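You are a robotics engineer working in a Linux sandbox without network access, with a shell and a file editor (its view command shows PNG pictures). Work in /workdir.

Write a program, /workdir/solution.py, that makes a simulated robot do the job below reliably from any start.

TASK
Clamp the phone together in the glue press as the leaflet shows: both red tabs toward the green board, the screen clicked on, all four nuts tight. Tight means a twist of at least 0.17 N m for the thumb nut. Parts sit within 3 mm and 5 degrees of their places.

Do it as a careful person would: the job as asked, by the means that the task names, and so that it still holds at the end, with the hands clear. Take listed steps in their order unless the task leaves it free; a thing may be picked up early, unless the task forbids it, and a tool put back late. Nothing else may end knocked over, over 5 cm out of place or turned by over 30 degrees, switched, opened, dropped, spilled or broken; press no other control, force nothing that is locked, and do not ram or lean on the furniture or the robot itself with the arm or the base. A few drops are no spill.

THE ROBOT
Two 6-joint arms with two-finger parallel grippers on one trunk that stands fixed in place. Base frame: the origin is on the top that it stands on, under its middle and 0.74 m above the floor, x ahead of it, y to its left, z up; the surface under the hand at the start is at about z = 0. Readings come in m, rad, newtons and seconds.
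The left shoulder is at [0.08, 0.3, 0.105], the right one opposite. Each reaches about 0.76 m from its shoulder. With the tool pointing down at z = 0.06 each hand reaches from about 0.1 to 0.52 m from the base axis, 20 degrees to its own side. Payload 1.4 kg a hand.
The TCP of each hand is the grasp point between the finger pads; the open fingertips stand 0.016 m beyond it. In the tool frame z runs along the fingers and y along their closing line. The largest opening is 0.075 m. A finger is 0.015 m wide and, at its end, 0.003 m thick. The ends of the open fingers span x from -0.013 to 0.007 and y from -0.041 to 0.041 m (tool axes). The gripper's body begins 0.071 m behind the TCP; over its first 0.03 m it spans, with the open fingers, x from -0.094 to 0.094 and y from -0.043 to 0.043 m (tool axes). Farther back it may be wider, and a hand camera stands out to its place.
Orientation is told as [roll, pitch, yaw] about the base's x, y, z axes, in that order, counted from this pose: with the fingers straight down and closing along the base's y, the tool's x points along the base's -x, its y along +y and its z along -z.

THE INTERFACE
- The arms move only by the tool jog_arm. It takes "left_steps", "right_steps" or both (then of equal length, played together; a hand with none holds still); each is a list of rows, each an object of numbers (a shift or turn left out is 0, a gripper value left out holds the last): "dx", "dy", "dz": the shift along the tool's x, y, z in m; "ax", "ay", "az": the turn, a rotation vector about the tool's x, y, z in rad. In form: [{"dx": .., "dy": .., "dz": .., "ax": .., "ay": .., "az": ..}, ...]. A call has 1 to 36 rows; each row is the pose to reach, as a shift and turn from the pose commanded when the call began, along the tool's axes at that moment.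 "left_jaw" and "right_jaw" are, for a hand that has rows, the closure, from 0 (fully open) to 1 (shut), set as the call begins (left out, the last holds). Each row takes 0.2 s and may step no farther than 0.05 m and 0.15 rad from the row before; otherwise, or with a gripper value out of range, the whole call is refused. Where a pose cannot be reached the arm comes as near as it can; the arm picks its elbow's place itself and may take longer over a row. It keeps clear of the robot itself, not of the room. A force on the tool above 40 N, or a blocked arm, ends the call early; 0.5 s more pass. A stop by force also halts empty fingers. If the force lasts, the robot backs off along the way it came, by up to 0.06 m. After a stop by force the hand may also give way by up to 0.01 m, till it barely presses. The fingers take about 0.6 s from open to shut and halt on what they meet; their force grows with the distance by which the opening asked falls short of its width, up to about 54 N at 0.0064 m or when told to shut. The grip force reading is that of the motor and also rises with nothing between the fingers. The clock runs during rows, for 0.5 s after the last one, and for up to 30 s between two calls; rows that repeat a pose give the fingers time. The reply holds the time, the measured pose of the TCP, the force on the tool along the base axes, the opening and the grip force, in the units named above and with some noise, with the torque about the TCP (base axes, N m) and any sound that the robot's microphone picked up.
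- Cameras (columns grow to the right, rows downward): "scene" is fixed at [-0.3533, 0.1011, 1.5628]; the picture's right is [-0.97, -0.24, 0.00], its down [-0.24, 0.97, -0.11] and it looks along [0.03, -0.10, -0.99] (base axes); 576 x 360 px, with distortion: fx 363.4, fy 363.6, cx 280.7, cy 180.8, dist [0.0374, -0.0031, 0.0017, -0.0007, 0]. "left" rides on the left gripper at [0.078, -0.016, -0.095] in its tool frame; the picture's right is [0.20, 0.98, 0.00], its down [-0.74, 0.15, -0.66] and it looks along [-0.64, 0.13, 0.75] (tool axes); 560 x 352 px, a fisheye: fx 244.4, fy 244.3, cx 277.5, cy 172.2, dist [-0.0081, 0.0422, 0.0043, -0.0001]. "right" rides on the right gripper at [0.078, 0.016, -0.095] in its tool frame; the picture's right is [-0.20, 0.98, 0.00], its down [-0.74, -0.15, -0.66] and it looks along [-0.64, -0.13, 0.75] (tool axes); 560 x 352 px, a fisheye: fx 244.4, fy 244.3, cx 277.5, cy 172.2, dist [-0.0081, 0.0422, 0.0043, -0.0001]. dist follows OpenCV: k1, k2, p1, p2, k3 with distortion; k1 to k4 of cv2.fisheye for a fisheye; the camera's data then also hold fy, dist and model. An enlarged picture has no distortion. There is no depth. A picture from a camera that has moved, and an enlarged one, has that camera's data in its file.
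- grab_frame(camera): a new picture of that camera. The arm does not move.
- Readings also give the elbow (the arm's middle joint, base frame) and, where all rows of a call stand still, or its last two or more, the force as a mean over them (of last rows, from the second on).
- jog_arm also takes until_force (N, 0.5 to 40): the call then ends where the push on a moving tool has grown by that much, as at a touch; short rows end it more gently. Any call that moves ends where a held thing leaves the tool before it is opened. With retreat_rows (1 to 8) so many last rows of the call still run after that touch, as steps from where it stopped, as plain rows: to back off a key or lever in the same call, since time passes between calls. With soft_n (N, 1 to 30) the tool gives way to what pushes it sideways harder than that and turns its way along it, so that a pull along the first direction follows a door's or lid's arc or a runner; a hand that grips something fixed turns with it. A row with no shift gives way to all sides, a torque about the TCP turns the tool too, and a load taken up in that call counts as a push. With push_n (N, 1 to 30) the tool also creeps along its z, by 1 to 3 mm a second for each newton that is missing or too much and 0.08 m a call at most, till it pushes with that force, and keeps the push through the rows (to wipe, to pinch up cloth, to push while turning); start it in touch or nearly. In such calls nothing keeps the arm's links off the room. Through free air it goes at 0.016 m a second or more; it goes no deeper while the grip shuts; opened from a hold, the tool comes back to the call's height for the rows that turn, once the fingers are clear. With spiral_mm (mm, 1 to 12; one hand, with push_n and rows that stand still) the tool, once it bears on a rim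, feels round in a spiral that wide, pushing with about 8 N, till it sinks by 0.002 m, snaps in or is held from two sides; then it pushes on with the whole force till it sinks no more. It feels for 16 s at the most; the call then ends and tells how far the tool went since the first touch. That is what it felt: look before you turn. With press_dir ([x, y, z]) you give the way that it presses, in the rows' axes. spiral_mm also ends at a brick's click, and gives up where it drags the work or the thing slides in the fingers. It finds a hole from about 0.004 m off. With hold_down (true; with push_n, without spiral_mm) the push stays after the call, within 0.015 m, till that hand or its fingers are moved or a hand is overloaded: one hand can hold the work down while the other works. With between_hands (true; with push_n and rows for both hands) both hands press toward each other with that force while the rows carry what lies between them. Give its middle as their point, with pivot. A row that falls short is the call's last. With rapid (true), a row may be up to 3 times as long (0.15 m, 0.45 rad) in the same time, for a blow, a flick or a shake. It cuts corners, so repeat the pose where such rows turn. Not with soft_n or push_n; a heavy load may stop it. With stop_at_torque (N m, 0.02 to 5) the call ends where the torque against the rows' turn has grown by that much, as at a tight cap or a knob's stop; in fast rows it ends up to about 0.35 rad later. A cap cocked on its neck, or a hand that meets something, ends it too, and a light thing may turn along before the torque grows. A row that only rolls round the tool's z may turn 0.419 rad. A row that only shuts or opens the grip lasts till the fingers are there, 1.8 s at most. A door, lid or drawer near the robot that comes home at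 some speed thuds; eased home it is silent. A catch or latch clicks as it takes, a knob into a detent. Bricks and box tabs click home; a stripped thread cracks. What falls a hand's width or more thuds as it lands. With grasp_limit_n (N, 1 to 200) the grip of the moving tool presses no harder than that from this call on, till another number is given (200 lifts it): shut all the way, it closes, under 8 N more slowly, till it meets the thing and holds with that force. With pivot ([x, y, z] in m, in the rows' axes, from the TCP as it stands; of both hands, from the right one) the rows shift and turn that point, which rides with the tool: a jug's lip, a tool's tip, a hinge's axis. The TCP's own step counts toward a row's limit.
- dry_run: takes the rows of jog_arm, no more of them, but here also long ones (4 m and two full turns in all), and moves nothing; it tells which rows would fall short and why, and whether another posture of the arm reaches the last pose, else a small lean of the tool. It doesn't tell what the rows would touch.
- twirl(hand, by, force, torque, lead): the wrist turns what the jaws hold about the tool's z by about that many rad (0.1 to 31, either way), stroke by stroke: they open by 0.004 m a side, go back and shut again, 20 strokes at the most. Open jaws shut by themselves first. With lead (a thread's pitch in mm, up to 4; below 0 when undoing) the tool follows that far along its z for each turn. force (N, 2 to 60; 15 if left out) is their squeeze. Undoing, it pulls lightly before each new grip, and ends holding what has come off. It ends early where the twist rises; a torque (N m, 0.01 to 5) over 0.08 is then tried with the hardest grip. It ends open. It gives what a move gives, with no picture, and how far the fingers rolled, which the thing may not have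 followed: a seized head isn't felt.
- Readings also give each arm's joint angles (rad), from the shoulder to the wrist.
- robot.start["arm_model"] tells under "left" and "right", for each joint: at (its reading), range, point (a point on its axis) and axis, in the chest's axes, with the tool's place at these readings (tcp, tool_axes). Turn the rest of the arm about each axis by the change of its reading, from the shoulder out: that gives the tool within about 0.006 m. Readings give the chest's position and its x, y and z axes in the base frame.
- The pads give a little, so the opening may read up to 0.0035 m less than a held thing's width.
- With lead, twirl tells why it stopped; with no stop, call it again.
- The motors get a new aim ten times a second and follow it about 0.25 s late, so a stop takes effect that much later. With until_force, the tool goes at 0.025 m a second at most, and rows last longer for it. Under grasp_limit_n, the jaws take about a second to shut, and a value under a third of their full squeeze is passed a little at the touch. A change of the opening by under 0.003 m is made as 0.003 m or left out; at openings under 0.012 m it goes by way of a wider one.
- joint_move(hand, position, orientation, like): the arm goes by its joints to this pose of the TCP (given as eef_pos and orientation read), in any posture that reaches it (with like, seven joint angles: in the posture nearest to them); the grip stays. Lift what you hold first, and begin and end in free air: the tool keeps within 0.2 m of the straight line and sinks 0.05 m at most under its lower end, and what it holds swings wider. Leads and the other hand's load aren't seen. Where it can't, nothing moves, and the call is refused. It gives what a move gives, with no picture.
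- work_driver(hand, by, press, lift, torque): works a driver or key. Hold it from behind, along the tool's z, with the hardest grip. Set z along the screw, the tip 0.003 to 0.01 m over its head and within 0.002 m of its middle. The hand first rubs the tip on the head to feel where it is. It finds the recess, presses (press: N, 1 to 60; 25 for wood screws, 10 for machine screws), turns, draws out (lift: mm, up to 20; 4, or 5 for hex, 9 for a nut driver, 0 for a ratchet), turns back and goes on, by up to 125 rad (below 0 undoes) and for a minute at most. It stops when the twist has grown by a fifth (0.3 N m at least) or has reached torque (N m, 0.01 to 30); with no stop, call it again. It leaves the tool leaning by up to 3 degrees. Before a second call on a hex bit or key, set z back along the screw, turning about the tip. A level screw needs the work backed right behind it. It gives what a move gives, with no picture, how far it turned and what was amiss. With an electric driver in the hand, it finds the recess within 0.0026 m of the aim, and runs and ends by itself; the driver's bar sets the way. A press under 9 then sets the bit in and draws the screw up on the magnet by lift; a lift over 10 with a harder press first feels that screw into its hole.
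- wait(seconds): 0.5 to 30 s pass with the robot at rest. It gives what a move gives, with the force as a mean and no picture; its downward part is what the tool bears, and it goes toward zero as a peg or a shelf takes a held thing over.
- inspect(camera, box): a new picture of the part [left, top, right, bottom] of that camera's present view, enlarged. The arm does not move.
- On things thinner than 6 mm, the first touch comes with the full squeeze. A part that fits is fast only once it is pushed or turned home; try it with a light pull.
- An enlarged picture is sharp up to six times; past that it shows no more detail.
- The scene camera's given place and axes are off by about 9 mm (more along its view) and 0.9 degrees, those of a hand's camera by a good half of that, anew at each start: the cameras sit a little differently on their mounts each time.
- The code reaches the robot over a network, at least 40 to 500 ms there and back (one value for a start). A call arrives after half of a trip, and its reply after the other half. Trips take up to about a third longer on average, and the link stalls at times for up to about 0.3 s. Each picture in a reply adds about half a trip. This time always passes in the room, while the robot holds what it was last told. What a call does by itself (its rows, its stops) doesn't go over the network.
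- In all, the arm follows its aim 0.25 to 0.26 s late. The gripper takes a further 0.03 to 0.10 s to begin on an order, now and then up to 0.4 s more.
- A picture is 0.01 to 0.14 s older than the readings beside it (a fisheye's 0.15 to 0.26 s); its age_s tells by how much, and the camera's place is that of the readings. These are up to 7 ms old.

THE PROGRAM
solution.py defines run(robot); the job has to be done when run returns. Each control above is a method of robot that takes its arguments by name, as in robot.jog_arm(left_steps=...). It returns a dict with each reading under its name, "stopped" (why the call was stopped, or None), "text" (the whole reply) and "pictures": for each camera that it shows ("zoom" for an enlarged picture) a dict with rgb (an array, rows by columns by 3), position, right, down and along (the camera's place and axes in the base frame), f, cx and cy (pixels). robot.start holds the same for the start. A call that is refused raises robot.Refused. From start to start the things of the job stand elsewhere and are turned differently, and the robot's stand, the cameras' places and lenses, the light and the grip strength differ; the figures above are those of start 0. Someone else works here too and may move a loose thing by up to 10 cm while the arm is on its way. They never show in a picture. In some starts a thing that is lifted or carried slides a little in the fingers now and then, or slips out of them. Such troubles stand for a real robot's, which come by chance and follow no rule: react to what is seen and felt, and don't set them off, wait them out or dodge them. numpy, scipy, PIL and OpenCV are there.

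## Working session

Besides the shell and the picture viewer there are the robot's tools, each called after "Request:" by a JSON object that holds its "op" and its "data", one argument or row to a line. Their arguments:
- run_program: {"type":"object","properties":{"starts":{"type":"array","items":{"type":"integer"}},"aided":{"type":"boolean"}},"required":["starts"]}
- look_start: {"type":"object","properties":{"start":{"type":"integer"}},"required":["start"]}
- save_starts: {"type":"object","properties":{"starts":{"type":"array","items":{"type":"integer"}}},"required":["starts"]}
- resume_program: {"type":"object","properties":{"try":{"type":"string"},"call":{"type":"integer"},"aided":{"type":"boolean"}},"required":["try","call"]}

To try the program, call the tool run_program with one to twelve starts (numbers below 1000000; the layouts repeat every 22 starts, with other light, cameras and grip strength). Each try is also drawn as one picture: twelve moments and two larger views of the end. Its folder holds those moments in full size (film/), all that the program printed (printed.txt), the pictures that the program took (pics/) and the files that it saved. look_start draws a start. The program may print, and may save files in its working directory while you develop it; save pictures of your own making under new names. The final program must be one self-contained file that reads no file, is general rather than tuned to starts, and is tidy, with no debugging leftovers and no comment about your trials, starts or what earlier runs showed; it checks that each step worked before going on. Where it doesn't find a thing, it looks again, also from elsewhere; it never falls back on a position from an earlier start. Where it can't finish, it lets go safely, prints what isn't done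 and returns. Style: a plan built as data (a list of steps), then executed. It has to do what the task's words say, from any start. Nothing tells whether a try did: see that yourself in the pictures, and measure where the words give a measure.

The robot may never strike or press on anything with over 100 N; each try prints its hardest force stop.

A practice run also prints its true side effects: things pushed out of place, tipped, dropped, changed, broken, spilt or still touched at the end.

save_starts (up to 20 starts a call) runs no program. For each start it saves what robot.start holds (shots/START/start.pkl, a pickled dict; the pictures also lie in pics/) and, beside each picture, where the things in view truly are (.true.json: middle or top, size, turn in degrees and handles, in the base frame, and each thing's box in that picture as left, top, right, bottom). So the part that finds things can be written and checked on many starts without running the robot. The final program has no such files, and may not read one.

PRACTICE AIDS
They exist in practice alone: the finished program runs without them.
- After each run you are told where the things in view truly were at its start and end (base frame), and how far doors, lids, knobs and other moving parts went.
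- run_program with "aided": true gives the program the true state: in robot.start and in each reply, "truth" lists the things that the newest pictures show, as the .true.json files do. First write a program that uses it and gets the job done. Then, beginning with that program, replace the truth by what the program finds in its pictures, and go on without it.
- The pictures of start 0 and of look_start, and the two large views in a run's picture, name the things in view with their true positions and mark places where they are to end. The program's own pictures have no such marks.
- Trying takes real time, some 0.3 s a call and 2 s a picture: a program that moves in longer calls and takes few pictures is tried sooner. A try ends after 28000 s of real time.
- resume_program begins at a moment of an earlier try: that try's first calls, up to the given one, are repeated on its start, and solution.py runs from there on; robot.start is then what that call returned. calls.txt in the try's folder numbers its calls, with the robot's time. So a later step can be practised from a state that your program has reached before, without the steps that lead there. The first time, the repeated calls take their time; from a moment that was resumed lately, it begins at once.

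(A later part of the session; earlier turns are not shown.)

```bash
cd /workdir; cat dev/p6_grasp.py; cat dev/p2_parts.py
```

```text
# ---------------------------------------------------------------- choosing a grasp

RELEASE = 6 * MM
NEAR, SNUG = 6 * MM, 1.2 * MM
STEEPEST = 38


@functools.lru_cache(maxsize=None)
def holds(kind):
    """Ways to hold a kind of thing, cheapest first: (cost, the tool's pose in the thing's frame, the grip).

    The grip is the thing's pose in the tool's frame once the fingers have squared it up.
    """
    count = 16 if kind.round_grip else 4 if kind.length < WIDEST - RELEASE else 2
    spins = np.arange(count) * 2 * np.pi / count
    slides = (0,) if kind.upright is NUT or kind.round_grip else (0, 0.006, -0.006, 0.013, -0.013)
    pitches = np.radians([0, 9, -9, 18, -18, 28, -28, STEEPEST, -STEEPEST])
    rolls = (0, 0.14, -0.14) if kind.width < 0.025 else (0,)
    found = []
    for spin, slide, pitch, roll in itertools.product(spins, slides, pitches, rolls):
        def tool(lean):
            axes = rotation((0, 0, spin)) @ rotation((lean, 0, 0)) @ rotation((0, pitch, 0)) @ DOWN
            height = kind.tips + 5 * MM * abs(np.sin(pitch)) + (kind.width / 2 + NEAR) * abs(np.sin(lean))
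            return frame(carry(flat(yaw=spin), (slide, 0, height)) - TIP * MM * axes[:, 2], axes)

        span = kind.span(tool(0))
        if clearance(hand_model(round(span / MM) + 10), tool(roll), kind.model, np.eye(4)) > SNUG:
            cost = 2.5 * abs(pitch) + 50 * abs(slide) + 9 * abs(roll) + 1.5 * (span > kind.width)
            found.append((cost, tool(roll), inverse(tool(0))))
    return sorted(found, key=lambda hold: hold[0])


class Stance:
    """How one arm comes down to a pose of its tool: at what cost, and which loose things hinder it."""

    def __init__(self, cost, hindrances, opening):
        self.cost, self.hindrances, self.opening = cost, hindrances, opening


class Grasp:
    """One way to take a thing and bring it to a goal."""

    def __init__(self, arm, thing, hold, grip, goal, take, put, cost):
        self.arm, self.thing, self.hold, self.grip, self.goal = arm, thing, hold, grip, goal
        self.opening, self.hindrances = take.opening, take.hindrances + put.hindrances
        self.cost = cost + take.cost + put.cost


class Planner:
    """Finds grasps that are within reach and keep the hand clear of everything else."""

    def __init__(self, bench):
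        self.bench, self.failures, self.barred, self.known, self.loyalty = bench, [], [], {}, 0.4

    def stance(self, arm, tool, thing, openings):
        """The best Stance for this pose of the tool with one of these openings, or None."""
        key = arm, thing, (tool.round(4) + 0.0).tobytes(), *openings
            self.known[key] = self.find_stance(arm, tool, thing, openings)
        if self.known[key] and any(other is arm and norm(gap(tool, pose) * LEVER) < 2.5 * MM for other, pose in self.barred):
            return None

    def vetted(self, grasp):
        """Whether the robot allows both ends of the grasp. An end that it doesn't allow is barred from then on."""
        for tool in (grasp.thing.pose @ grasp.hold, grasp.goal @ inverse(grasp.grip)):
            if not self.bench.allows(grasp.arm, tool):
                say('  barred', grasp.arm.hand, mm(gap(tool, frame(axes=DOWN))).round(), round(self.bench.inner_room(grasp.arm, grasp.arm.nearest(tool)) / MM))
                self.barred.append((grasp.arm, tool))
                return False
        return True

    def find_stance(self, arm, tool, thing, openings, rise=0.035):
        bench = self.bench
        joints = arm.solve(tool) if norm(tool[:2, 3] - arm.points[0, :2]) < 0.62 else None
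        above = None if joints is None else arm.solve(raised(tool, rise), joints)
        if above is None:
            return None
        spare = min(arm.spare(joints), arm.spare(above))
        outer, inner = np.min([(bench.outer_room(arm, q), bench.inner_room(arm, q))
                               for q in (joints, above, bench.aloft(arm, above))], axis=0)
        if spare < 0.03 or outer < 5 * MM or inner < -0.015:
            return None
        others = [other for other in (bench.press, *bench.things)
                  if other is not thing and norm(other.pose[:3, 3] - tool[:3, 3]) < other.kind.model.radius + 0.16]
        options = []
        for order, opening in enumerate(openings):
            hand = hand_model(round(opening / MM))
            gaps = [min(other.clearance(hand, raised(tool, lift)) for lift in (2.5 * MM, 0.012)) for other in others]
            close = [other for other, size in zip(others, gaps) if size < SNUG]
            if all(other in bench.loose() for other in close):
                cost = (0.4 * order + 10 * len(close) + 300 * max(0, NEAR - min(gaps, default=1)) + 4 * self.clutter(tool, opening)
                        + 6 * self.overhangs(hand, tool) + 8 * max(0, 0.15 - spare) + 100 * max(0, 0.025 - min(outer, inner)))
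                options.append(Stance(cost, close, opening))
        return min(options, key=lambda option: option.cost, default=None)

    def clutter(self, tool, opening):
        """The share of the ground under low fingertips that has not been seen bare."""
        if carry(tool, (0, 0, TIP * MM))[2] > 0.009:
            return 0.0
        tips = carry(tool, [(0, side * (opening / 2 + 2 * MM), TIP * MM) for side in (1, -1)])
        under = [norm(self.bench.cells[:, :2] - tip[:2]) < 6 * MM for tip in tips]
        return max(1 - self.bench.bare[cells].mean() if cells.any() else 0 for cells in under)

    def overhangs(self, hand, tool):
        """Whether the body of a leaning hand comes low over ground that has not been seen bare."""
        points = carry(tool, hand.shell[hand.shell[:, 2] < -0.015])
        under = self.bench.cell_index.query(points[points[:, 2] < 0.023, :2])[1]
        return np.sum(~self.bench.bare[under]) > 0.05 * len(under)

    def taking(self, arm, thing, pose, hold):
        openings = [min(WIDEST, thing.kind.span(hold) + spare) for spare in (0.014, 0.007)]
        return self.stance(arm, pose @ hold, thing, openings)

    def putting(self, arm, thing, goal, grip):
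        return self.stance(arm, goal @ inverse(grip), thing, [thing.kind.span(grip) + RELEASE])

    def handicap(self, arm, thing, hold):
        """What it costs to change arms, and to repeat a grasp that has failed."""
        repeats = sum(kind is thing.kind and hand is arm and norm(gap(thing.pose @ hold, tool) * LEVER) < 0.01
                      for kind, hand, tool in self.failures)
        return self.loyalty * arm.parked + 1.5 * repeats

    def direct(self, thing, goals, suits=lambda arm, goal, grip: True):
        """The cheapest Grasp that brings the thing to one of the goals, or None."""
        best = None
        for (cost, hold, grip), arm in itertools.product(holds(thing.kind), self.bench.arms):
            cost += self.handicap(arm, thing, hold)
            if best and cost >= best.cost or not any(suits(arm, goal, grip) for goal in goals):
                continue
            take = self.taking(arm, thing, thing.pose, hold)
            for goal in goals if take and not (best and cost + take.cost >= best.cost) else ():
                put = suits(arm, goal, grip) and self.putting(arm, thing, goal, grip)
                if put and (best is None or cost + take.cost + put.cost < best.cost):
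                    best = Grasp(arm, thing, hold, grip, goal, take, put, cost)
                if put and put.cost < 0.01:
                    break
        return best

    def tipping(self, thing):
        """A Grasp that sets a tumbled nut down so steeply that it falls a quarter turn toward upright, or None.

        The hand leans one way to take it, and as far the other way to let it go.
        """
        takes = []
        for (cost, hold, grip), arm in itertools.product(holds(thing.kind), self.bench.arms):
            lean = hold[:2, 2] / np.sin(np.radians(STEEPEST))
            if abs(hold[2, 1]) < 0.01 and (-lean[0] if thing.kind.symmetry else norm(lean)) > 0.99:
                take = self.taking(arm, thing, thing.pose, hold)
                takes += [(self.handicap(arm, thing, hold), arm, hold, grip, take)] if take else []
        for cost, arm, hold, grip, take in sorted(takes, key=lambda option: option[0] + option[-1].cost)[:6]:
            facing = flat(yaw=-np.arctan2(-hold[1, 2], -hold[0, 2]))
            tipped = frame(axes=rotation((0, -2 * np.radians(STEEPEST), 0))) @ facing
            corners = carry(tipped, thing.kind.model.corners)
            tipped[:3, 3] = -np.r_[corners[:, :2].mean(0), corners[:, 2].min()]
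            spots = (pose for spot in self.free_spots(thing, 0.04) for pose in self.turns(thing.kind, spot))
            for spot in itertools.islice(spots, 800):
                put = self.putting(arm, thing, spot @ tipped, grip)
                if put and put.cost < 1.5:
                    return Grasp(arm, thing, hold, grip, spot @ tipped, take, put, cost)
        return None

    def free_spots(self, thing, room=0.014):
        """Level poses for the thing on bare table, that far from all else, the nearest to the press first."""
        bench, model = self.bench, thing.kind.model
        covered = bench.cells[~bench.bare]
        covered = covered[model.distance(carry(inverse(thing.pose), covered + (0, 0, thing.pose[2, 3] + MM))) > 0.004]
        middle = (bench.press.pose[:3, 3] + (0.26, 0, 0)) / 2
        for point in sorted(table_grid(0.03), key=lambda point: norm(point - middle)):
            nearby = covered[norm(covered - point) < model.radius + 0.015]
            for yaw in np.arange(8 if thing.kind.symmetry else 1) * np.pi / 4 if point[0] > 0.08 else ():
                pose = flat(*point, yaw)
                inside = model.distance(carry(inverse(pose), nearby + (0, 0, MM))) < 0.01 if len(nearby) else []
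                if np.sum(inside) < 4 and all(clearance(model, pose, *other) > room for other in bench.scene(thing)):
                    yield pose

    def relay(self, thing, way=None):
        """A Grasp that sets the thing down on a free spot: one from which way(thing) finds a further Grasp, if it is given."""
        best, count = None, 0
        for spot in itertools.islice(self.free_spots(thing), 120):
            first = self.direct(thing, self.turns(thing.kind, spot))
            start, thing.pose = thing.pose, spot
            second = first and way and way(thing)
            thing.pose = start
            if first and (second or not way):
                cost, count = first.cost + (second.cost if way else 0), count + 1
                if best is None or cost < best[0]:
                    best = cost, first
                if cost < 2 + 0.5 * count:
                    break

    def resting_place(self, arm):
        """A free spot on which the arm can set down what it holds."""
        self.known = {}
        for spot in itertools.islice(self.free_spots(arm.load), 200):
            for pose in self.turns(arm.load.kind, spot):
                put = self.putting(arm, arm.load, pose, arm.grip)
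                if put and put.cost < 2:
                    return pose
        raise Trouble(f"there is no room to set the {arm.load.kind.name} down")

    @staticmethod
    def turns(kind, pose):
        """The poses in which the thing would sit the same."""
        count = kind.symmetry or 16
        return [pose @ flat(yaw=2 * np.pi * k / count) for k in range(count)]


# ---------------------------------------------------------------- the things of the job

SIGNS = tuple(itertools.product((1, -1), repeat=2))
STUD_X, STUD_Y, PIN_X, PIN_Y = 36.0, 47.05, 72.8, 22.0
PHONE_LENGTH, TIP = 124.0, 16.0


def peg(width, tip_width, x, y, bottom, neck, top, colour="steel", edges="upper"):
    shaft, tip = circle(width, x, y), circle(tip_width, x, y)
    return Solid(layers((shaft, bottom), (shaft, neck), (tip, top)), colour, edges)


def press_solids():
    yield slab(200, 125, 0, 12, 2.7, "blue", "upper")
    yield slab(92, 42.1, 12, 19.9, 1.2, "black")
    for sx, sy in SIGNS:
        yield mark(circle(9, 90 * sx, 53.1 * sy), 12.05, "steel")
        yield peg(4.6, 2.8, PIN_X * sx, PIN_Y * sy, 12, 19.1, 22.1)
        yield peg(5.5, 4.1, STUD_X * sx, STUD_Y * sy, 12, 58.35, 59.05)


def stop_solids():
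    wall = [(-9.7, 0), (-9.7, 26), (8.3, 26), (10.2, 22), (10.2, 0)]
    ear = [(37.85, 0), (37.85, 26), (31.9, 26), (30, 22), (30, 0)]
    yield Solid([(x, y, z) for x in (-37.85, 37.85) for y, z in wall], "orange")
    for side in (1, -1):
        yield Solid([(side * x, y, z) for y in (10.2, 22.1) for x, z in ear], "orange")
        yield mark(circle(5.6, side * PIN_Y, 0), 26, "hole")


def body_solids():
    yield prism(rectangle(PHONE_LENGTH, 58.6, round_by=8.15), 0, 1.3, "black", "none")
    for side in (1, -1):
        yield prism(rectangle(108, 2.2, y=28.2 * side), 0, 6.5, "steel", "none")
        yield prism(rectangle(2.2, 43, x=60.9 * side), 0, 6.5, "steel", "none")
    yield mark(rectangle(PHONE_LENGTH, 58.6, round_by=8.15), 6.5, "rim")
    yield mark(rectangle(119.6, 54.2, round_by=5.9), 6.5, "inside")
    yield mark(rectangle(33.5, 50.6, 39.05), 3.5, "green")


def battery_solids():
    yield prism(rectangle(65, 36), 0, 4.5, "dark", "none")
    yield mark(rectangle(64.1, 35.3), 4.5, "black")
    yield mark(rectangle(12.45, 18.1, 25.95), 4.75, "red")


def screen_solids():
    yield prism(rectangle(PHONE_LENGTH, 58.1, round_by=7.6), 0, 1.9, "black")
    yield mark(rectangle(14.4, 18.35, 47), 2.1, "red")


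def plate_solids():
    yield prism(rectangle(123, 58.1), 0, 6, "steel", "none")
    yield mark(rectangle(122, 57.5), 6, "grey")
    yield prism(circle(11.7), 6, 14.4, "black", "upper")
    yield peg(17.7, 15.7, 0, 0, 14.4, 25.4, 26.4, "black", "outline")


def bar_solids():
    yield prism(rectangle(120, 17.8), 0, 10.1, "red")
    for side in (1, -1):
        yield mark(circle(7.3, side * STUD_Y, 0), 10.1, "hole")


def nut_solids():
    yield prism(circle(14), 0, 3.6, "boss", "none")
    yield prism(circle(23.6, sides=24), 3.6, 14, "brass")
    yield mark(circle(6.6), 14, "hole")


def upturned_nut_solids():
    yield prism(circle(23.6, sides=24), 0, 10.4, "brass")
    yield prism(circle(14), 10.4, 14, "boss", "upper")
    yield mark(circle(6.6), 14, "hole")


def lying_nut_solids():
    for width, ends in ((23.6, (-5.2, 5.2)), (14, (-8.8, -5.2))):
        yield Solid([(x, y, z) for x in ends for y, z in circle(width, 0, 11.8, 24)], "knurl")


class Kind:
    """A sort of thing. Lengths are in mm, and the fingers close along the thing's own y.

    colours are those that it is found by; the first shows as a patch of about that area around
    spot. symmetry tells how often it fits in a full turn (0: round). The fingers squeeze it
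    with that many newtons where it has that width, with their tips at that height over its foot.
    A thing that has tumbled is a sort of its own; upright tells which sort it was.
    """

    def __init__(self, name, solids, colours, spot, area, symmetry, width=0.0, tips=0.0, squeeze=0.0,
                 round_grip=False, spacing=1.5, upright=None):
        self.name, self.model, self.upright = name, Model(list(solids), spacing), upright or self
        self.colours, self.spot, self.area = colours, np.array(spot) * MM, area * MM ** 2
        self.symmetry, self.round_grip = symmetry, round_grip
        self.width, self.tips, self.squeeze = width * MM, tips * MM, squeeze
        self.colour = self.upright.colours[0]
        self.patch = np.vstack([solid.corners for solid in self.model.solids if solid.colour == colours[0]])
        self.length = self.model.high[0] - self.model.low[0]

    def span(self, grip):
        """How wide it is between the fingers in this grip. It is taken by its ends only to be moved aside."""
        return self.width if self.round_grip or abs(grip[1, 1]) > 0.7 else self.length


PRESS = Kind("glue press", press_solids(), ("blue",), (0, 0, 12), 21000, 2, spacing=2.0)
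LEAFLET = Kind("leaflet", [Solid(layers((rectangle(420, 193), 0), (rectangle(420, 2, y=39), 265)), "grey")],
               ("grey",), (0, 0, 130), 80000, 2, spacing=6.0)
STOP = Kind("end stop", stop_solids(), ("orange",), (0, 2, 20), 2200, 1, 19.9, 8, 45)
BODY = Kind("phone body", body_solids(), ("green", "inside"), (39, 0, 3.5), 1100, 1, 58.6, 1.2, 25)
BATTERY = Kind("battery", battery_solids(), ("red", "black"), (26.1, 0, 4.5), 240, 1, 36.1, 0.8, 25)
SCREEN = Kind("screen", screen_solids(), ("red", "black"), (47, 0, 2), 260, 1, 58.1, -1.5, 20)
PAD = Kind("pad", [slab(122, 56.9, 0, 7.8, 1.5, "green")], ("green",), (0, 0, 7), 7000, 2, 56.9, 1.5, 15)
PLATE = Kind("pressure plate", plate_solids(), ("black", "grey"), (0, 0, 20), 330, 2, 17.7, 11, 45, True)
BAR = Kind("clamp bar", bar_solids(), ("red",), (0, 0, 8), 2400, 2, 17.8, 1.6, 50)
NUT = Kind("thumb nut", nut_solids(), ("brass",), (0, 0, 11), 500, 0, 23.6, 3.5, 30, True, spacing=1.0)
UPTURNED_NUT = Kind("upturned nut", upturned_nut_solids(), ("brass",), (0, 0, 7.4), 500, 0, 23.6, 2.5, 30, True, 1.0, NUT)
LYING_NUT = Kind("lying nut", lying_nut_solids(), ("knurl",), (0, 0, 14), 400, 1, 23.6, 5, 30, False, 1.0, NUT)
STOCK = {STOP: 2, BODY: 1, BATTERY: 1, SCREEN: 1, PAD: 1, PLATE: 1, BAR: 2, NUT: 4}


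def finger_section(height, front, back, inner, outer, opening, side):
    return [(x, side * (opening / 2 + y), TIP - height) for x in (front, back) for y in (inner, outer)]


@functools.lru_cache(maxsize=None)
def hand_model(opening, tips_only=False):
    """The gripper in its tool frame, opened by that many mm."""
    sections = [(0, 5.5, -4.3, 0.1, 2.2), (1, 6, -5.5, -0.2, 2.6), (21, 6.4, -23.3, 0.05, 5.9),
                (42, 8, -39, 1, 13), (62, 10, -66, 3, 23), (76, 12, -96, 3, 26)]
    solids = []
    for side in (1, -1):
        rings = [finger_section(*section, opening, side) for section in sections]
        solids.append(Solid(rings[0] + rings[1] + rings[2], "black", "upper"))
        if not tips_only:
            solids += [Solid(lower + upper, "black") for lower, upper in zip(rings[2:], rings[3:])]
    if tips_only:
        return Model(solids, 0.7)
    solids += [prism(rectangle(110, 124, -41), -100, -60, "black"), prism(rectangle(34, 64, 80), -116, -90, "black"),
               prism(circle(76, -44, sides=8), -150, -100, "black"), prism(circle(140, -44, sides=8), -280, -150, "black")]
    return Model(solids, 3.0)
```

```bash
cd /workdir; sed -n 1,330p dev/p7_work.py
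```

```text
# ---------------------------------------------------------------- taking and putting

SLACK = 2.2 * MM
PITCH, TURN_STEP, AROUND_NUT = 1.0 * MM, 0.135, 0.038
# Heights of a nut's foot: where its thread begins, and just free of its bar.
NUT_START, NUT_FREE = 58.45 * MM, 52.85 * MM
# How far the nuts go down in one round of tightening, and how far off their heights may look in a picture.
NUT_ROUND, NUT_DOUBT = 0.17 * MM, 1.8 * MM
# The twist that the nuts are given, in N m. Each loses some of it as the others are turned.
TIGHT = 0.31


class Seat:
    """A part's place in the press (mm, degrees).

    It first meets its guides at gate above that place, and is let go at drop above it. A seat
    that is on another part follows that part. A shallow one has guides so low that the part is
    always felt in. Where the guides don't ensure a good fit, strict tells how far the part may
    lie aside, too high and turned before it is laid anew.
    """

    def __init__(self, kind, x, y, z, yaw, gate, drop=0.0, on=None, shallow=False, strict=None):
        self.kind, self.pose = kind, flat(x * MM, y * MM, z * MM, np.radians(yaw))
        self.gate, self.drop, self.on, self.shallow, self.strict = gate * MM, drop * MM, on, shallow, strict
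        self.thing, self.tries = None, 0

    def reopen(self):
        self.thing.done, self.thing = False, None


class Stud(Seat):
    """The seat of a nut. The nut's height is kept by counting its turns, which is finer than sight.

    twist is what the nut last took, and give the angle by which it then turned before it was tight.
    """

    def __init__(self, x, y):
        super().__init__(NUT, x, y, 58.2, 0, 0.8)
        self.height, self.twist, self.give, self.sweeps = NUT_START, 0.0, np.inf, {}

    def foot(self, press):
        return carry(press, np.r_[self.pose[:2, 3], self.height])

    def angle_to(self, height):
        return (self.height - height) / PITCH * 2 * np.pi

    def count(self, before, after):
        """Counts the turn of a hand that held the nut between these poses. Returns its angle."""
        angle = wrapped(yaw_of(before) - yaw_of(after) - 2) + 2
        self.height -= angle * PITCH / (2 * np.pi)
        return angle


class Worker:
    """Carries out the steps of the plan."""

    def __init__(self, robot):
        self.robot, self.bench = robot, Bench(robot)
        self.planner = Planner(self.bench)

    def get_ready(self):
        self.bench.survey()

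    def recover(self):
        """After a trouble: sets down what is held, or notes where it was lost, and lifts the empty hands."""
        bench = self.bench
        for arm in bench.arms:
            if arm.parked or bench.press is None:
                continue
            arm.relax()
            if arm.load and arm.holds():
                self.set_aside(arm, self.planner.resting_place(arm))
            elif arm.load:
                thing, arm.load = arm.load, None
                thing.pose = arm.tool() @ arm.grip
                bench.miss(thing)
            elif arm.opening > 2 * MM:
                arm.shift_jaws(arm.opening + RELEASE)
            bench.drive(arm, bench.aloft(arm, arm.joints), **arm.jaw(WIDEST))
            if bench.ready:
                bench.notice(arm.look())

    def withdraw(self):
        for arm in self.bench.arms:
            self.bench.park(arm)

    def place_of(self, seat):
        """The seat's pose in the frame of the press."""
        if seat.on is None:
            return seat.pose
        below = inverse(self.bench.press.pose) @ seat.on.thing.pose
        return flat(*below[:2, 3], 0, yaw_of(below)) @ seat.pose

    def way_to(self, seat):
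        """A function that gives the best grasp that brings a thing straight to the seat, or None."""
        goals = self.planner.turns(seat.kind, raised(self.bench.press.pose @ self.place_of(seat), seat.drop))
        suits = self.can_turn(seat) if seat.kind is NUT else lambda arm, goal, grip: seat.kind.span(grip) == seat.kind.width
        return functools.partial(self.planner.direct, goals=goals, suits=suits)

    def choose(self, kind, way):
        """The next grasp to make, and whether it takes a thing of the kind straight on that way."""
        self.bench.find(kind)
        self.planner.known = {}
        for _ in range(60):
            grasp, direct = self.next_grasp(kind, way)
            if self.planner.vetted(grasp):
                return grasp, direct
        raise Trouble(f"the {kind.name} lies too near to the robot")

    def next_grasp(self, kind, way):
        """The best grasp that takes a thing of the kind on that way, or else the one that clears the way for it."""
        bench, planner = self.bench, self.planner
        grasps = filter(None, map(way, bench.loose(kind)))
        grasp = min(grasps, key=lambda grasp: grasp.cost + 10 * len(self.lying_on(grasp.thing)), default=None)
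        direct = grasp is not None
        for thing in bench.loose(kind):
            grasp = grasp or planner.relay(thing, way)
        for _ in range(3):
            if grasp is None:
                break
            hindrances = self.lying_on(grasp.thing) + grasp.hindrances
            if direct:
                hindrances += [thing for thing in bench.loose() if thing is not grasp.thing
                               and min(thing.clearance(kind.model, raised(grasp.goal, lift)) for lift in (0, 0.01)) < 3 * MM]
            if not hindrances:
                return grasp, direct
            grasp, direct = planner.relay(hindrances[0]), False
        raise Trouble(f"there is no way to take the {kind.name}")

    def lying_on(self, thing):
        """The loose things that would be lifted along with it."""
        model, top = thing.kind.model, carry(thing.pose, thing.kind.model.middle)[2]
        return [other for other in self.bench.loose() if carry(other.pose, other.kind.model.middle)[2] > top
                and other is not thing and min(other.clearance(model, raised(thing.pose, lift * MM)) for lift in (2, 4, 7)) < -0.5 * MM]

    def fetch(self, kind, way, again=False):
        """Ends with a thing of the kind in one hand, held for that way, and returns the grasp. Clears the way as needed.

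        The first time, a thing whose print isn't known well is laid on the table for a better look.
        """
        bench, self.planner.loyalty = self.bench, 0.4
        grasp, direct = self.choose(kind, way)
        for number in range(10):
            arm = grasp.arm
            say('plan', arm.hand, grasp.thing.kind.name, 'direct' if direct else 'relay to %s' % mm(gap(grasp.goal, np.eye(4))), 'cost %.2f' % grasp.cost, 'hold', mm(gap(grasp.hold, frame(axes=DOWN))), 'open', grasp.opening)
            aim = grasp.thing.pose
            above = bench.aloft(arm, arm.solve(aim @ grasp.hold))
            bench.travel(arm, above, **arm.jaw(WIDEST))
            view = arm.look()
            bench.notice(view)
            self.planner.loyalty += 0.8
            grasp, direct = self.choose(kind, way)
            thing = grasp.thing
            if grasp.arm is arm and (plainly_shows(view, thing.kind, thing.pose, bench.scene(thing))
                                     or number and norm(gap(thing.pose, aim)[:3]) < 0.005):
                self.take(grasp)
                if direct and (bench.knows_well(kind) or again or number > 3):
                    return grasp
                self.set_aside(arm, self.planner.resting_place(arm) if direct else grasp.goal)
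                self.planner.loyalty = 0.4
                grasp, direct = self.choose(kind, way)
        raise Trouble(f"the {kind.name} could not be fetched")

    def take(self, grasp):
        """Looks closely at the thing from just above, comes down on it, and grips it."""
        bench, arm, thing, kind = self.bench, grasp.arm, grasp.thing, grasp.thing.kind
        self.planner.failures.append((kind, arm, thing.pose @ grasp.hold))
        lift = kind.model.high[2] - kind.tips + 0.009
        bench.travel(arm, arm.nearest(thing.pose @ raised(grasp.hold, lift)), **arm.jaw(grasp.opening))
        view = arm.look(carry(thing.pose, kind.model.corners * 1.1 + np.sign(kind.model.corners) * 3 * MM))
        fit = fit_loose(view, kind, thing.pose, bench.scene(thing))
        if kind.upright is NUT:
            bench.check_side(view, thing, fit)
        if fit:
            bench.learn_print(view, thing, fit)
        if not bench.sharpen(view, thing, fit) or fit.support < 0.55:
            thing.merit = 0.0
            raise Trouble(f"the {kind.name} is not where it was")
        say('  close', round(fit.support, 2), fit.count, mm(gap(fit.pose, thing.pose)), 'at', mm(gap(fit.pose, np.eye(4))), 'f', round(view.f))
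        moved, thing.pose, thing.trusted = gap(fit.pose, thing.pose), fit.pose, True
        if norm(moved[:2]) > 0.012 or norm(moved[3:]) > 0.35:
            raise Trouble(f"the {kind.name} lies a little off")
        arm.glide(arm.nearest(thing.pose @ raised(grasp.hold, lift - 4 * MM), arm.joints))
        arm.get_down(thing.pose @ grasp.hold, kind)
        arm.shift_jaws(0, grasp_limit_n=kind.squeeze)
        arm.load, arm.grip = thing, squared(inverse(arm.tool()) @ thing.pose, grasp.grip)
        arm.first_grip = arm.grip
        say('  grip', arm.opening, arm.reply[arm.hand + '_finger_force'], mm(gap(arm.grip, grasp.grip)))
        if not arm.holds():
            arm.load = None
            raise Trouble(f"the fingers have missed the {kind.name}")
        arm.rise(0.012)
        self.planner.failures.pop()

    def sight_load(self, arm, view):
        """Fits the held thing in a picture from its hand. The farther it seems to have slid, the clearer it has to show."""
        thing, tool = arm.load, arm.tool()
        turn, fits = np.kron(np.eye(2), tool[:3, :3]), []
        for size in (1, 4, 10):
            spread = np.array([1.2 * MM * size, 0.5 * MM, 1.2 * MM * size, 0.012, 0.03 * size, 0.012])
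            fits.append(fit_closely([view], thing.kind.model, tool @ arm.first_grip, turn @ np.diag(spread ** 2) @ turn.T,
                                    self.bench.scene(thing), 3 * MM * size ** 0.7))
        ranked = sorted(fits, key=lambda fit: 4 * fits.index(fit) - fit.weight)
        for fit in ranked if thing.kind in self.bench.prints else ranked[:1]:
            slide = gap(inverse(tool) @ self.bench.sharpen(view, thing, fit).pose, arm.first_grip)
            say('  load', fits.index(fit), round(fit.support, 2), fit.count, mm(slide))
            if fit.support > np.interp(norm(slide * LEVER), [2 * MM, 8 * MM], [0.6, 0.82]) and fit.count >= 25:
                arm.grip = inverse(tool) @ fit.pose
                return
        raise Trouble(f"the {thing.kind.name} does not sit in the fingers as it should")

    def let_go(self, arm):
        thing, arm.load = arm.load, None
        thing.pose = arm.tool() @ arm.grip
        arm.shift_jaws(thing.kind.span(arm.grip) + RELEASE)
        arm.rise(thing.kind.model.high[2] - thing.kind.tips + 0.006)
        return thing

    def set_aside(self, arm, spot):
        tool = spot @ inverse(arm.grip)
        self.bench.travel(arm, arm.nearest(raised(tool, 0.012)))
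        arm.reach(arm.nearest(raised(tool, max(0.5 * MM, MM - arm.load.kind.tips)), arm.joints))
        self.let_go(arm).pose = spot

    def survey_press(self, arm, around):
        """An enlarged picture around these points, and the pose in which this hand now sees the press."""
        whole, view = arm.look(), arm.look(around)
        press = self.bench.sight_press(arm, [view, whole])
        if press is None:
            raise Trouble("the press does not show where it should")
        return view, press

    def insert(self, grasp, seat):
        """Brings the held thing over its seat, lines it up by sight, and lowers it in. Returns where the seat is."""
        bench, arm = self.bench, grasp.arm
        place = inverse(bench.press.pose) @ raised(grasp.goal, -seat.drop)
        hover, press = seat.gate + 0.008, bench.press.pose

        def aim(height):
            goal = press @ raised(place, height)
            return arm.nearest(goal @ inverse(arm.grip), None if height == hover else arm.joints)

        def height_now():
            return (inverse(press @ place) @ arm.tool() @ arm.grip)[2, 3]

        def sighted_miss(height):
            nonlocal press
            view, press = self.survey_press(arm, np.vstack([carry(arm.tool() @ arm.grip, seat.kind.model.corners),
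                                                            carry(press, press_marks(place))]))
            self.sight_load(arm, view)
            say('  off', mm(gap(arm.tool(aim(height)), arm.tool())))
            return gap(arm.tool(aim(height)), arm.tool()) * LEVER

        for _ in range(5):
            bench.travel(arm, aim(hover))
            miss = sighted_miss(hover)
            if arm.solve(press @ place @ inverse(arm.grip), arm.joints) is None:
                break
            if norm(miss) > 5 * MM:
                continue
            for _ in range(3):
                arm.settle(aim(seat.gate + 4 * MM))
                say('  settled', mm(gap(arm.tool() @ arm.grip, press @ raised(place, seat.gate + 4 * MM))))
                if not seat.strict or norm(np.delete(sighted_miss(seat.gate + 4 * MM), 2)) < 1.2 * MM:
                    break
            for height in sorted({max(seat.gate - 4 * MM, seat.drop), seat.drop}, reverse=True):
                arm.reach(aim(height), 2 * MM)
                say('  lowered', round(height / MM, 1), mm(gap(arm.tool() @ arm.grip, press @ raised(place, height))), arm.reply[arm.hand + '_contact_force'])
                if height_now() > height + SLACK or seat.shallow:
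                    arm.feel_round(aim(max(height - 1.5 * MM, height_now() - 4 * MM)))
                    say('  felt', mm(gap(arm.tool() @ arm.grip, press @ raised(place, height))), arm.reply[arm.hand + '_contact_force'])
                    arm.reach(aim(height), 2 * MM)
                if height_now() > height + SLACK:
                    break
            else:
                return press @ place
        raise Trouble(f"the {seat.kind.name} does not go into its place")

    def offset(self, seat, thing):
        """The nearest pose that the seat allows the thing, and the thing's gap from it."""
        place = min(self.planner.turns(seat.kind, self.bench.press.pose @ self.place_of(seat)),
                    key=lambda pose: norm(gap(pose, thing.pose)))
        return place, gap(thing.pose, place)

    def seated(self, seat, thing, view, press, limits=(2.4, 3.2, 3.5)):
        """Whether the view, which shows the press in that pose, shows the thing in its seat.

        limits are how far it may lie aside, too high (mm) and turned (degrees).
        """
        shift = press @ inverse(self.bench.press.pose)
        fit = fit_resting(view, seat.kind, shift @ self.offset(seat, thing)[0], self.bench.scene(thing), 2 * MM)
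        if not self.bench.sharpen(view, thing, fit) or fit.support < 0.6:
            thing.merit = 0.0
            return False
        thing.pose = inverse(shift) @ fit.pose
        miss = self.offset(seat, thing)[1]
        say('  seat', seat.kind.name, round(fit.support, 2), fit.count, mm(miss))
        return miss[2] > -4 * MM and np.all(np.less([norm(miss[:2]) / MM, miss[2] / MM, np.degrees(norm(miss[3:]))], limits))

    def overviews(self, arm, point):
        """Yields enlarged pictures of the press, and its pose in them: from above the hand, then from elsewhere."""
        bench = self.bench
        places = [bench.aloft(arm, arm.joints)] if norm(arm.tool()[:2, 3] - point[:2]) < 0.05 else []
        for joints in itertools.chain(places, itertools.islice(bench.viewpoints(arm, point, (0.2, 0.24, 0.28)), 0, 7, 6)):
            bench.travel(arm, joints, **arm.jaw(WIDEST))
            with contextlib.suppress(Trouble):
                yield self.survey_press(arm, carry(bench.press.pose, PRESS.model.corners * [0.9, 0.9, 1]))

    def confirm(self, arm, seat, thing):
        """Looks whether the thing sits in its seat. If so, it is done."""
        overviews = self.overviews(arm, thing.pose[:3, 3])
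        if seat.strict and seat.tries < 4:
            verdicts = (self.seated(seat, thing, *overview, seat.strict) for overview in itertools.islice(overviews, 1))
        else:
            verdicts = (self.seated(seat, thing, *overview) for overview in overviews)
        if any(verdicts):
            thing.done, seat.thing = True, thing
        return thing.done

    def nearer_arm(self):
        return min(self.bench.arms, key=lambda arm: norm(self.bench.press.pose[:3, 3] - arm.points[0]) + 0.15 * arm.parked)

    def fallen_in(self, seat):
        """A loose thing that already lies in the seat, if there is one."""
        self.bench.find(seat.kind)
        return next((thing for thing in self.bench.loose(seat.kind)
                     if norm(self.offset(seat, thing)[1] * [1, 1, 0.5, 0.05, 0.05, 0.05]) < 4 * MM), None)

    def fit_part(self, seat):
        thing = None if seat.strict and seat.tries else self.fallen_in(seat)
```

```bash
cd /workdir; sed -n 331,640p dev/p7_work.py
```

```text
        if not (thing and self.confirm(self.nearer_arm(), seat, thing)):
            grasp = self.fetch(seat.kind, self.way_to(seat), seat.tries > 0)
            self.insert(grasp, seat)
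            seat.tries += 1
            if not self.confirm(grasp.arm, seat, self.let_go(grasp.arm)):
                raise Trouble(f"the {seat.kind.name} does not sit in its place")

    # The screen's clips

    def click(self, seat, under):
        """Presses on the middle of the screen until its clips snap. If they don't, it and the part under it are laid anew."""
        for lower in (under, seat):
            if lower.thing is None:
                self.fit_part(lower)
        bench, screen, self.planner.known = self.bench, seat.thing, {}
        tools = [levelled(screen.pose) @ frame((0, 0, SCREEN.model.high[2] + TIP * MM), rotation((0, 0, yaw)) @ DOWN)
                 for yaw in np.arange(8) * np.pi / 4]
        options = [(stance.cost + 0.4 * arm.parked + 0.1 * norm(gap(tool, arm.tool())), arm, tool)
                   for arm in bench.arms for tool in tools for stance in [self.planner.stance(arm, tool, screen, [0.0])] if stance]
        if not options:
            raise Trouble("the screen is out of reach")
        _, arm, tool = min(options, key=lambda option: option[0])
        bench.travel(arm, arm.nearest(raised(tool, 0.012)), **arm.jaw(0, grasp_limit_n=20))
        arm.reach(arm.nearest(raised(tool, MM), arm.joints))
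        for force in (12, 22, 26, 30):
            if not self.clicked():
                arm.push(force)
        arm.rise(0.015)
        if not self.clicked():
            under.reopen()
            seat.reopen()
            raise Trouble("the screen has not clicked on")

    def clicked(self):
        return [sound for sound in self.bench.sounds if sound != "crack"][-1:] == ["snap"]

    # The nuts

    def sweep(self, arm, stud):
        """The longest run of yaws, clockwise, through which the upright hand can turn the stud's nut."""
        bench, point = self.bench, carry(self.bench.press.pose @ stud.pose, (0, 0, -5 * MM))

        def free(yaw):
            tool = over_nut(point, yaw)
            joints = arm.solve(tool)
            return (joints is not None and arm.solve(raised(tool, 0.028), joints) is not None and arm.spare(joints) > 0.04
                    and bench.outer_room(arm, joints) > 0.01 and bench.inner_room(arm, joints) > -0.01 and bench.allows(arm, tool))

        if arm not in stud.sweeps:
            yaws = arm.azimuth(point) + np.arange(2.2, -2.2, -TURN_STEP)
            stud.sweeps[arm] = max((list(run) for good, run in itertools.groupby(yaws, free) if good), key=len, default=[])
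            say('  sweep', arm.hand, len(stud.sweeps[arm]))
        return stud.sweeps[arm]

    def can_turn(self, stud):
        """A test of whether a grasp leaves the hand upright at the stud, with room for a long first stroke."""
        sweeps = {arm: self.sweep(arm, stud) for arm in self.bench.arms}
        stroke = np.clip(max(map(len, sweeps.values())) - 4, 3, 14)

        def suits(arm, goal, grip):
            yaw = yaw_of((goal @ inverse(grip))[:3, :3] @ DOWN)
            return tilt_of(grip) < 0.02 and any(abs(wrapped(yaw - free)) < TURN_STEP / 2 for free in sweeps[arm][:-stroke])

        return suits

    def stroke(self, arm, tool, point, angle, step=TURN_STEP, **options):
        """Turns the hand clockwise about the point, beginning in the pose tool. Returns whether nothing stopped it."""
        path = [arm.nearest(tool, arm.joints)]
        for share in np.linspace(0, 1, int(abs(angle) / step) + 2)[1:]:
            path.append(arm.nearest(spun(tool, point, -angle * share), path[-1]))
        return arm.trace(path, 1, **options)

    def right_nuts(self):
        """Tips loose nuts that have tumbled, a quarter turn at a time, until they stand on their feet."""
        bench = self.bench
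        for _ in range(5):
            bench.find(NUT)
            tumbled = bench.loose(LYING_NUT) + bench.loose(UPTURNED_NUT)
            if not tumbled:
                return
            grasp = self.fetch(tumbled[0].kind, self.planner.tipping)
            self.set_aside(grasp.arm, grasp.goal)
            bench.miss(grasp.thing)
        raise Trouble("a nut does not stay on its foot")

    def start_nut(self, stud):
        """Sets a nut on the stud and turns it until a light pull shows that the thread holds it."""
        self.right_nuts()
        nut = self.fallen_in(stud)
        if nut is None:
            grasp = self.fetch(NUT, self.way_to(stud))
            if not any(self.catch_thread(grasp, stud) for _ in range(4)):
                raise Trouble("the nut does not catch its thread")
            nut = self.let_go(grasp.arm)
        nut.pose, nut.done, stud.thing = frame(stud.foot(self.bench.press.pose)), True, nut

    def catch_thread(self, grasp, stud):
        arm, place = grasp.arm, self.insert(grasp, stud)
        point, tool = place[:3, 3], raised(place, -MM) @ inverse(arm.grip)
        angle = wrapped(yaw_of(tool[:3, :3] @ DOWN) - self.sweep(arm, stud)[-1] - 2.5) + 2.5
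        stud.height, start = NUT_START, arm.tool()
        self.stroke(arm, tool, point, angle, stop_at_torque=0.2)
        before = arm.tool()
        stud.count(start, before)
        arm.rise(6 * MM)
        say('  pull', round(angle, 2), mm(gap(arm.tool(), before)), arm.reply[arm.hand + '_contact_force'], mm(gap(before @ arm.grip, place)))
        caught = STIFFNESS * gap(arm.tool(), before)[2] < -arm.reply[arm.hand + "_contact_force"][2]
        arm.relax()
        return caught

    def sight_nut(self, arm, stud):
        """Where this hand now sees the foot of the stud's nut, or None. A count that is far from that is dropped."""
        bench, nut = self.bench, stud.thing
        view, press = self.survey_press(arm, np.vstack([carry(nut.pose, NUT.model.corners * 1.3),
                                                        carry(bench.press.pose, press_marks(stud.pose))]))
        spread = [0.3 * MM, 0.3 * MM, 3 * MM, 0.003, 0.003, 0.001]
        fits = [fit_closely([view], NUT.model, raised(frame(stud.foot(press)), rise), spread, bench.scene(nut))
                for rise in (0, NUT_START - stud.height)]
        fit = fits[0] if fits[0].support > 0.75 else max(fits, key=lambda fit: fit.weight)
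        height = (inverse(press) @ fit.pose)[2, 3]
        say('  nut', round(fit.support, 2), fit.count, 'z %.1f counted %.2f' % (height / MM, stud.height / MM))
        if fit.support < 0.5:
            return None
        if abs(height - stud.height) > NUT_DOUBT:
            stud.height = NUT_START if height > NUT_START - NUT_DOUBT else height
        nut.pose = frame(stud.foot(bench.press.pose))
        return fit.pose[:3, 3]

    def straddle(self, stud, stroke):
        """Brings open fingers down around the stud's nut, with room for a stroke of that length if may be.

        Returns the arm, the nut's foot, the hand's yaw and the length of stroke that there is room for.
        """
        bench, nut = self.bench, stud.thing
        sweeps = {arm: self.sweep(arm, stud) for arm in bench.arms}
        arm = max(bench.arms, key=lambda arm: min(len(sweeps[arm]), stroke / TURN_STEP) * (0.7 if arm.parked else 1))
        yaws = sweeps[arm]
        if len(yaws) < 4:
            raise Trouble("a nut is out of reach")
        spare = max(0, len(yaws) - 1 - int(stroke / TURN_STEP)) // 2
        for yaw in (yaws[spare], yaws[-1 - spare], yaws[len(yaws) // 2]):
            bench.travel(arm, arm.nearest(raised(over_nut(nut.pose[:3, 3], yaw), 0.02)), **arm.jaw(AROUND_NUT))
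            point = self.sight_nut(arm, stud)
            if point is not None:
                break
        else:
            stud.reopen()
            bench.miss(nut)
            raise Trouble("a nut does not show on its stud")
        if yaw != yaws[spare]:
            bench.travel(arm, arm.nearest(raised(over_nut(point, yaws[spare]), 0.02)))
        arm.get_down(over_nut(point, yaws[spare]), NUT)
        return arm, point, yaws[spare], yaws[spare] - yaws[-1 - spare]

    def grip_nut(self, arm, squeeze):
        arm.shift_jaws(0, grasp_limit_n=squeeze)
        if abs(arm.opening - NUT.width) > 3 * MM:
            raise Trouble("the fingers have missed a nut")

    def run_down(self, stud):
        """Spins a nut down its stud, stroke by stroke, until it is just free of the bar."""
        for _ in range(3):
            if stud.thing is None:
                self.start_nut(stud)
            arm, point, yaw, length = self.straddle(stud, 3.4)
            free = True
            while free and stud.angle_to(NUT_FREE) > 0.3:
                self.grip_nut(arm, NUT.squeeze)
                start = arm.tool()
                free = self.stroke(arm, over_nut(point, yaw), point, min(length, stud.angle_to(NUT_FREE)), stop_at_torque=0.18)
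                angle = stud.count(start, arm.tool())
                point = point - (0, 0, angle * PITCH / (2 * np.pi))
                arm.drag.append(arm.twist())
                say('  stroke %.2f, at %.2f' % (angle, stud.height / MM), arm.opening, arm.reply[arm.hand + '_contact_force'], arm.reply[arm.hand + '_ft_torque'])
                arm.shift_jaws(AROUND_NUT)
                if free and stud.angle_to(NUT_FREE) > 0.3:
                    self.stroke(arm, over_nut(point, yaw - angle), point, -angle, 2 * TURN_STEP, rapid=True)
            arm.rise(0.02)
            if self.sight_nut(arm, stud) is not None and stud.angle_to(NUT_FREE) <= 0.3:
                return
        if stud.height > NUT_FREE + NUT_DOUBT:
            raise Trouble("a nut does not run down its stud")

    def wind(self, stud, height, twist):
        """Turns a nut in small steps until it is down at that height, or takes the twist."""
        arm, point, yaw, length = self.straddle(stud, 1.6)
        self.grip_nut(arm, 200)
        angle, most, twists = 0.0, min(max(stud.angle_to(height), 0.2), length, 1.6), [0.0]
        while np.mean(twists[-2:]) < twist and twists[-1] < twist + 0.06 and angle < most - 0.06:
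            angle += 0.065 if twists[-1] > 0.7 * TIGHT or angle == 0 else 0.13
            before = arm.tool()
            arm.play([arm.nearest(over_nut(point, yaw - angle), arm.joints)] * 2)
            stud.count(before, arm.tool())
            twists.append(arm.twist() - np.median(arm.drag))
        stud.twist = max(twists[-2:])
        stud.give = angle if stud.twist >= TIGHT else np.inf
        say('  wind %.2f to %.2f' % (angle, stud.height / MM), np.round(twists[1:], 2), 'drag %.2f' % np.median(arm.drag), arm.opening, arm.reply[arm.hand + '_finger_force'])
        arm.shift_jaws(AROUND_NUT)
        arm.rise(0.02)

    def tighten(self, studs):
        """Winds the nuts down in rounds, level with each other, until all are tight and none gives much any more."""
        while max(stud.give for stud in studs) > 0.5 or np.mean([stud.give for stud in studs]) > 0.3:
            stud = min(studs, key=lambda stud: stud.tries)
            if stud.tries >= 14:
                if min(stud.twist for stud in studs) >= TIGHT:
                    return
                raise Trouble("the nuts do not get tight")
            if stud.thing is None:
                self.run_down(stud)
            twist = min(TIGHT, min(other.twist for other in studs) + 0.17)
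            self.wind(stud, NUT_FREE - (stud.tries + 1) * NUT_ROUND, twist)
            stud.tries += 1

    def inspect_work(self, seats):
        """Makes sure that the screen is still clicked on, and that the parts on top still sit in their places."""
        for seat in seats:
            if seat.thing is None:
                self.fit_part(seat)
        unseen = list(seats)
        for overview in self.overviews(self.nearer_arm(), self.bench.press.pose[:3, 3]):
            unseen = [seat for seat in unseen if not self.seated(seat, seat.thing, *overview, (3, 3.2, 4.5))]
            if not unseen:
                break
        else:
            for seat in unseen:
                if seat.kind is STOP:
                    seat.reopen()
            raise Trouble(f"the {unseen[0].kind.name} does not show in its place")
        if not self.clicked() or "crack" in self.bench.sounds:
            raise Trouble("something was heard to give way in the press")


def over_nut(point, yaw):
    """The pose of the upright tool that holds a nut whose foot is at the point."""
    return flat(*point, yaw) @ frame((0, 0, NUT.tips + TIP * MM), DOWN)


def squared(seen, planned):
    """The grip once the closing fingers have centred the thing and turned it to face them."""
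    step = gap(seen, planned)
    return nudged(planned, step * [1, 0, 1, 0, 1, 0])


def press_marks(place):
    """Points of the press around a place in it, that a picture of that place should take in."""
    points = np.array([(x, y, 0.02) for x in (-0.05, 0.05) for y in (-0.06, 0.06)])
    return points + [0.7, 0, 0] * place[:3, 3]


# ---------------------------------------------------------------- the plan

def make_plan():
    """The steps in the leaflet's order, each as (what it does, the Worker's method, its arguments)."""
    stops = [Seat(STOP, side * PIN_X, 0, 12, side * 90, 10.1) for side in (1, -1)]
    body = Seat(BODY, 0, 0, 20, 0, 18, 0.3)
    battery = Seat(BATTERY, -10.5, 0, 21.5, 0, 4, on=body, shallow=True, strict=(2.4, 1.3, 2.4))
    screen = Seat(SCREEN, 0, 0, 28, 0, 10, 0.3, on=body)
    pad = Seat(PAD, 0, 0, 28.5, 0, 9.5, 0.5, strict=(2.0, 3.2, 3.5))
    plate = Seat(PLATE, 0, 0, 36.5, 0, 1.5, 0.5, strict=(1.6, 3.2, 3))
    bars = [Seat(BAR, side * STUD_X, 0, 42.5, 90, 16.5, 3.5) for side in (1, -1)]
    studs = [Stud(x * STUD_X, y * STUD_Y) for x, y in ((1, 1), (-1, -1), (1, -1), (-1, 1))]
    return [
        ("find the press and the parts", Worker.get_ready),
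        *((f"put end stop {n} on its pins", Worker.fit_part, seat) for n, seat in enumerate(stops, 1)),
        ("lay the phone body between the stops", Worker.fit_part, body),
        ("lay the battery in, its tab toward the board", Worker.fit_part, battery),
        ("lay the screen on, its tab toward the board", Worker.fit_part, screen),
        ("click the screen on", Worker.click, screen, battery),
        ("lay the pad on the screen", Worker.fit_part, pad),
        ("lay the pressure plate on the pad", Worker.fit_part, plate),
        *((f"put clamp bar {n} over its studs", Worker.fit_part, seat) for n, seat in enumerate(bars, 1)),
        *((f"screw nut {n} on", Worker.run_down, stud) for n, stud in enumerate(studs, 1)),
        ("tighten the nuts, crosswise", Worker.tighten, studs),
        ("look the work over", Worker.inspect_work, [*stops, plate]),
    ]


def attempt(robot, action, *arguments, tries=1, mend=None):
    """Runs the action until it works, mending after each trouble. Returns whether it has worked."""
    for _ in range(tries):
        try:
            action(*arguments)
            return True
        except (Trouble, robot.Refused) as trouble:
            print(f"Trouble: {trouble}.")
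            say('TROUBLE')
            if mend:
                attempt(robot, mend, tries=3)
    return False


def run(robot):
    worker, plan = Worker(robot), make_plan()
    while plan:
        _, method, *arguments = plan[0]
        if not attempt(robot, method, worker, *arguments, tries=8, mend=worker.recover):
            break
        plan.pop(0)
    if worker.bench.press and not attempt(robot, worker.withdraw, tries=2, mend=worker.recover):
        plan.append(("draw the hands back",))
    print("Not done: " + "; ".join(step[0] for step in plan) + "." if plan else "The phone is clamped in the press.")
```

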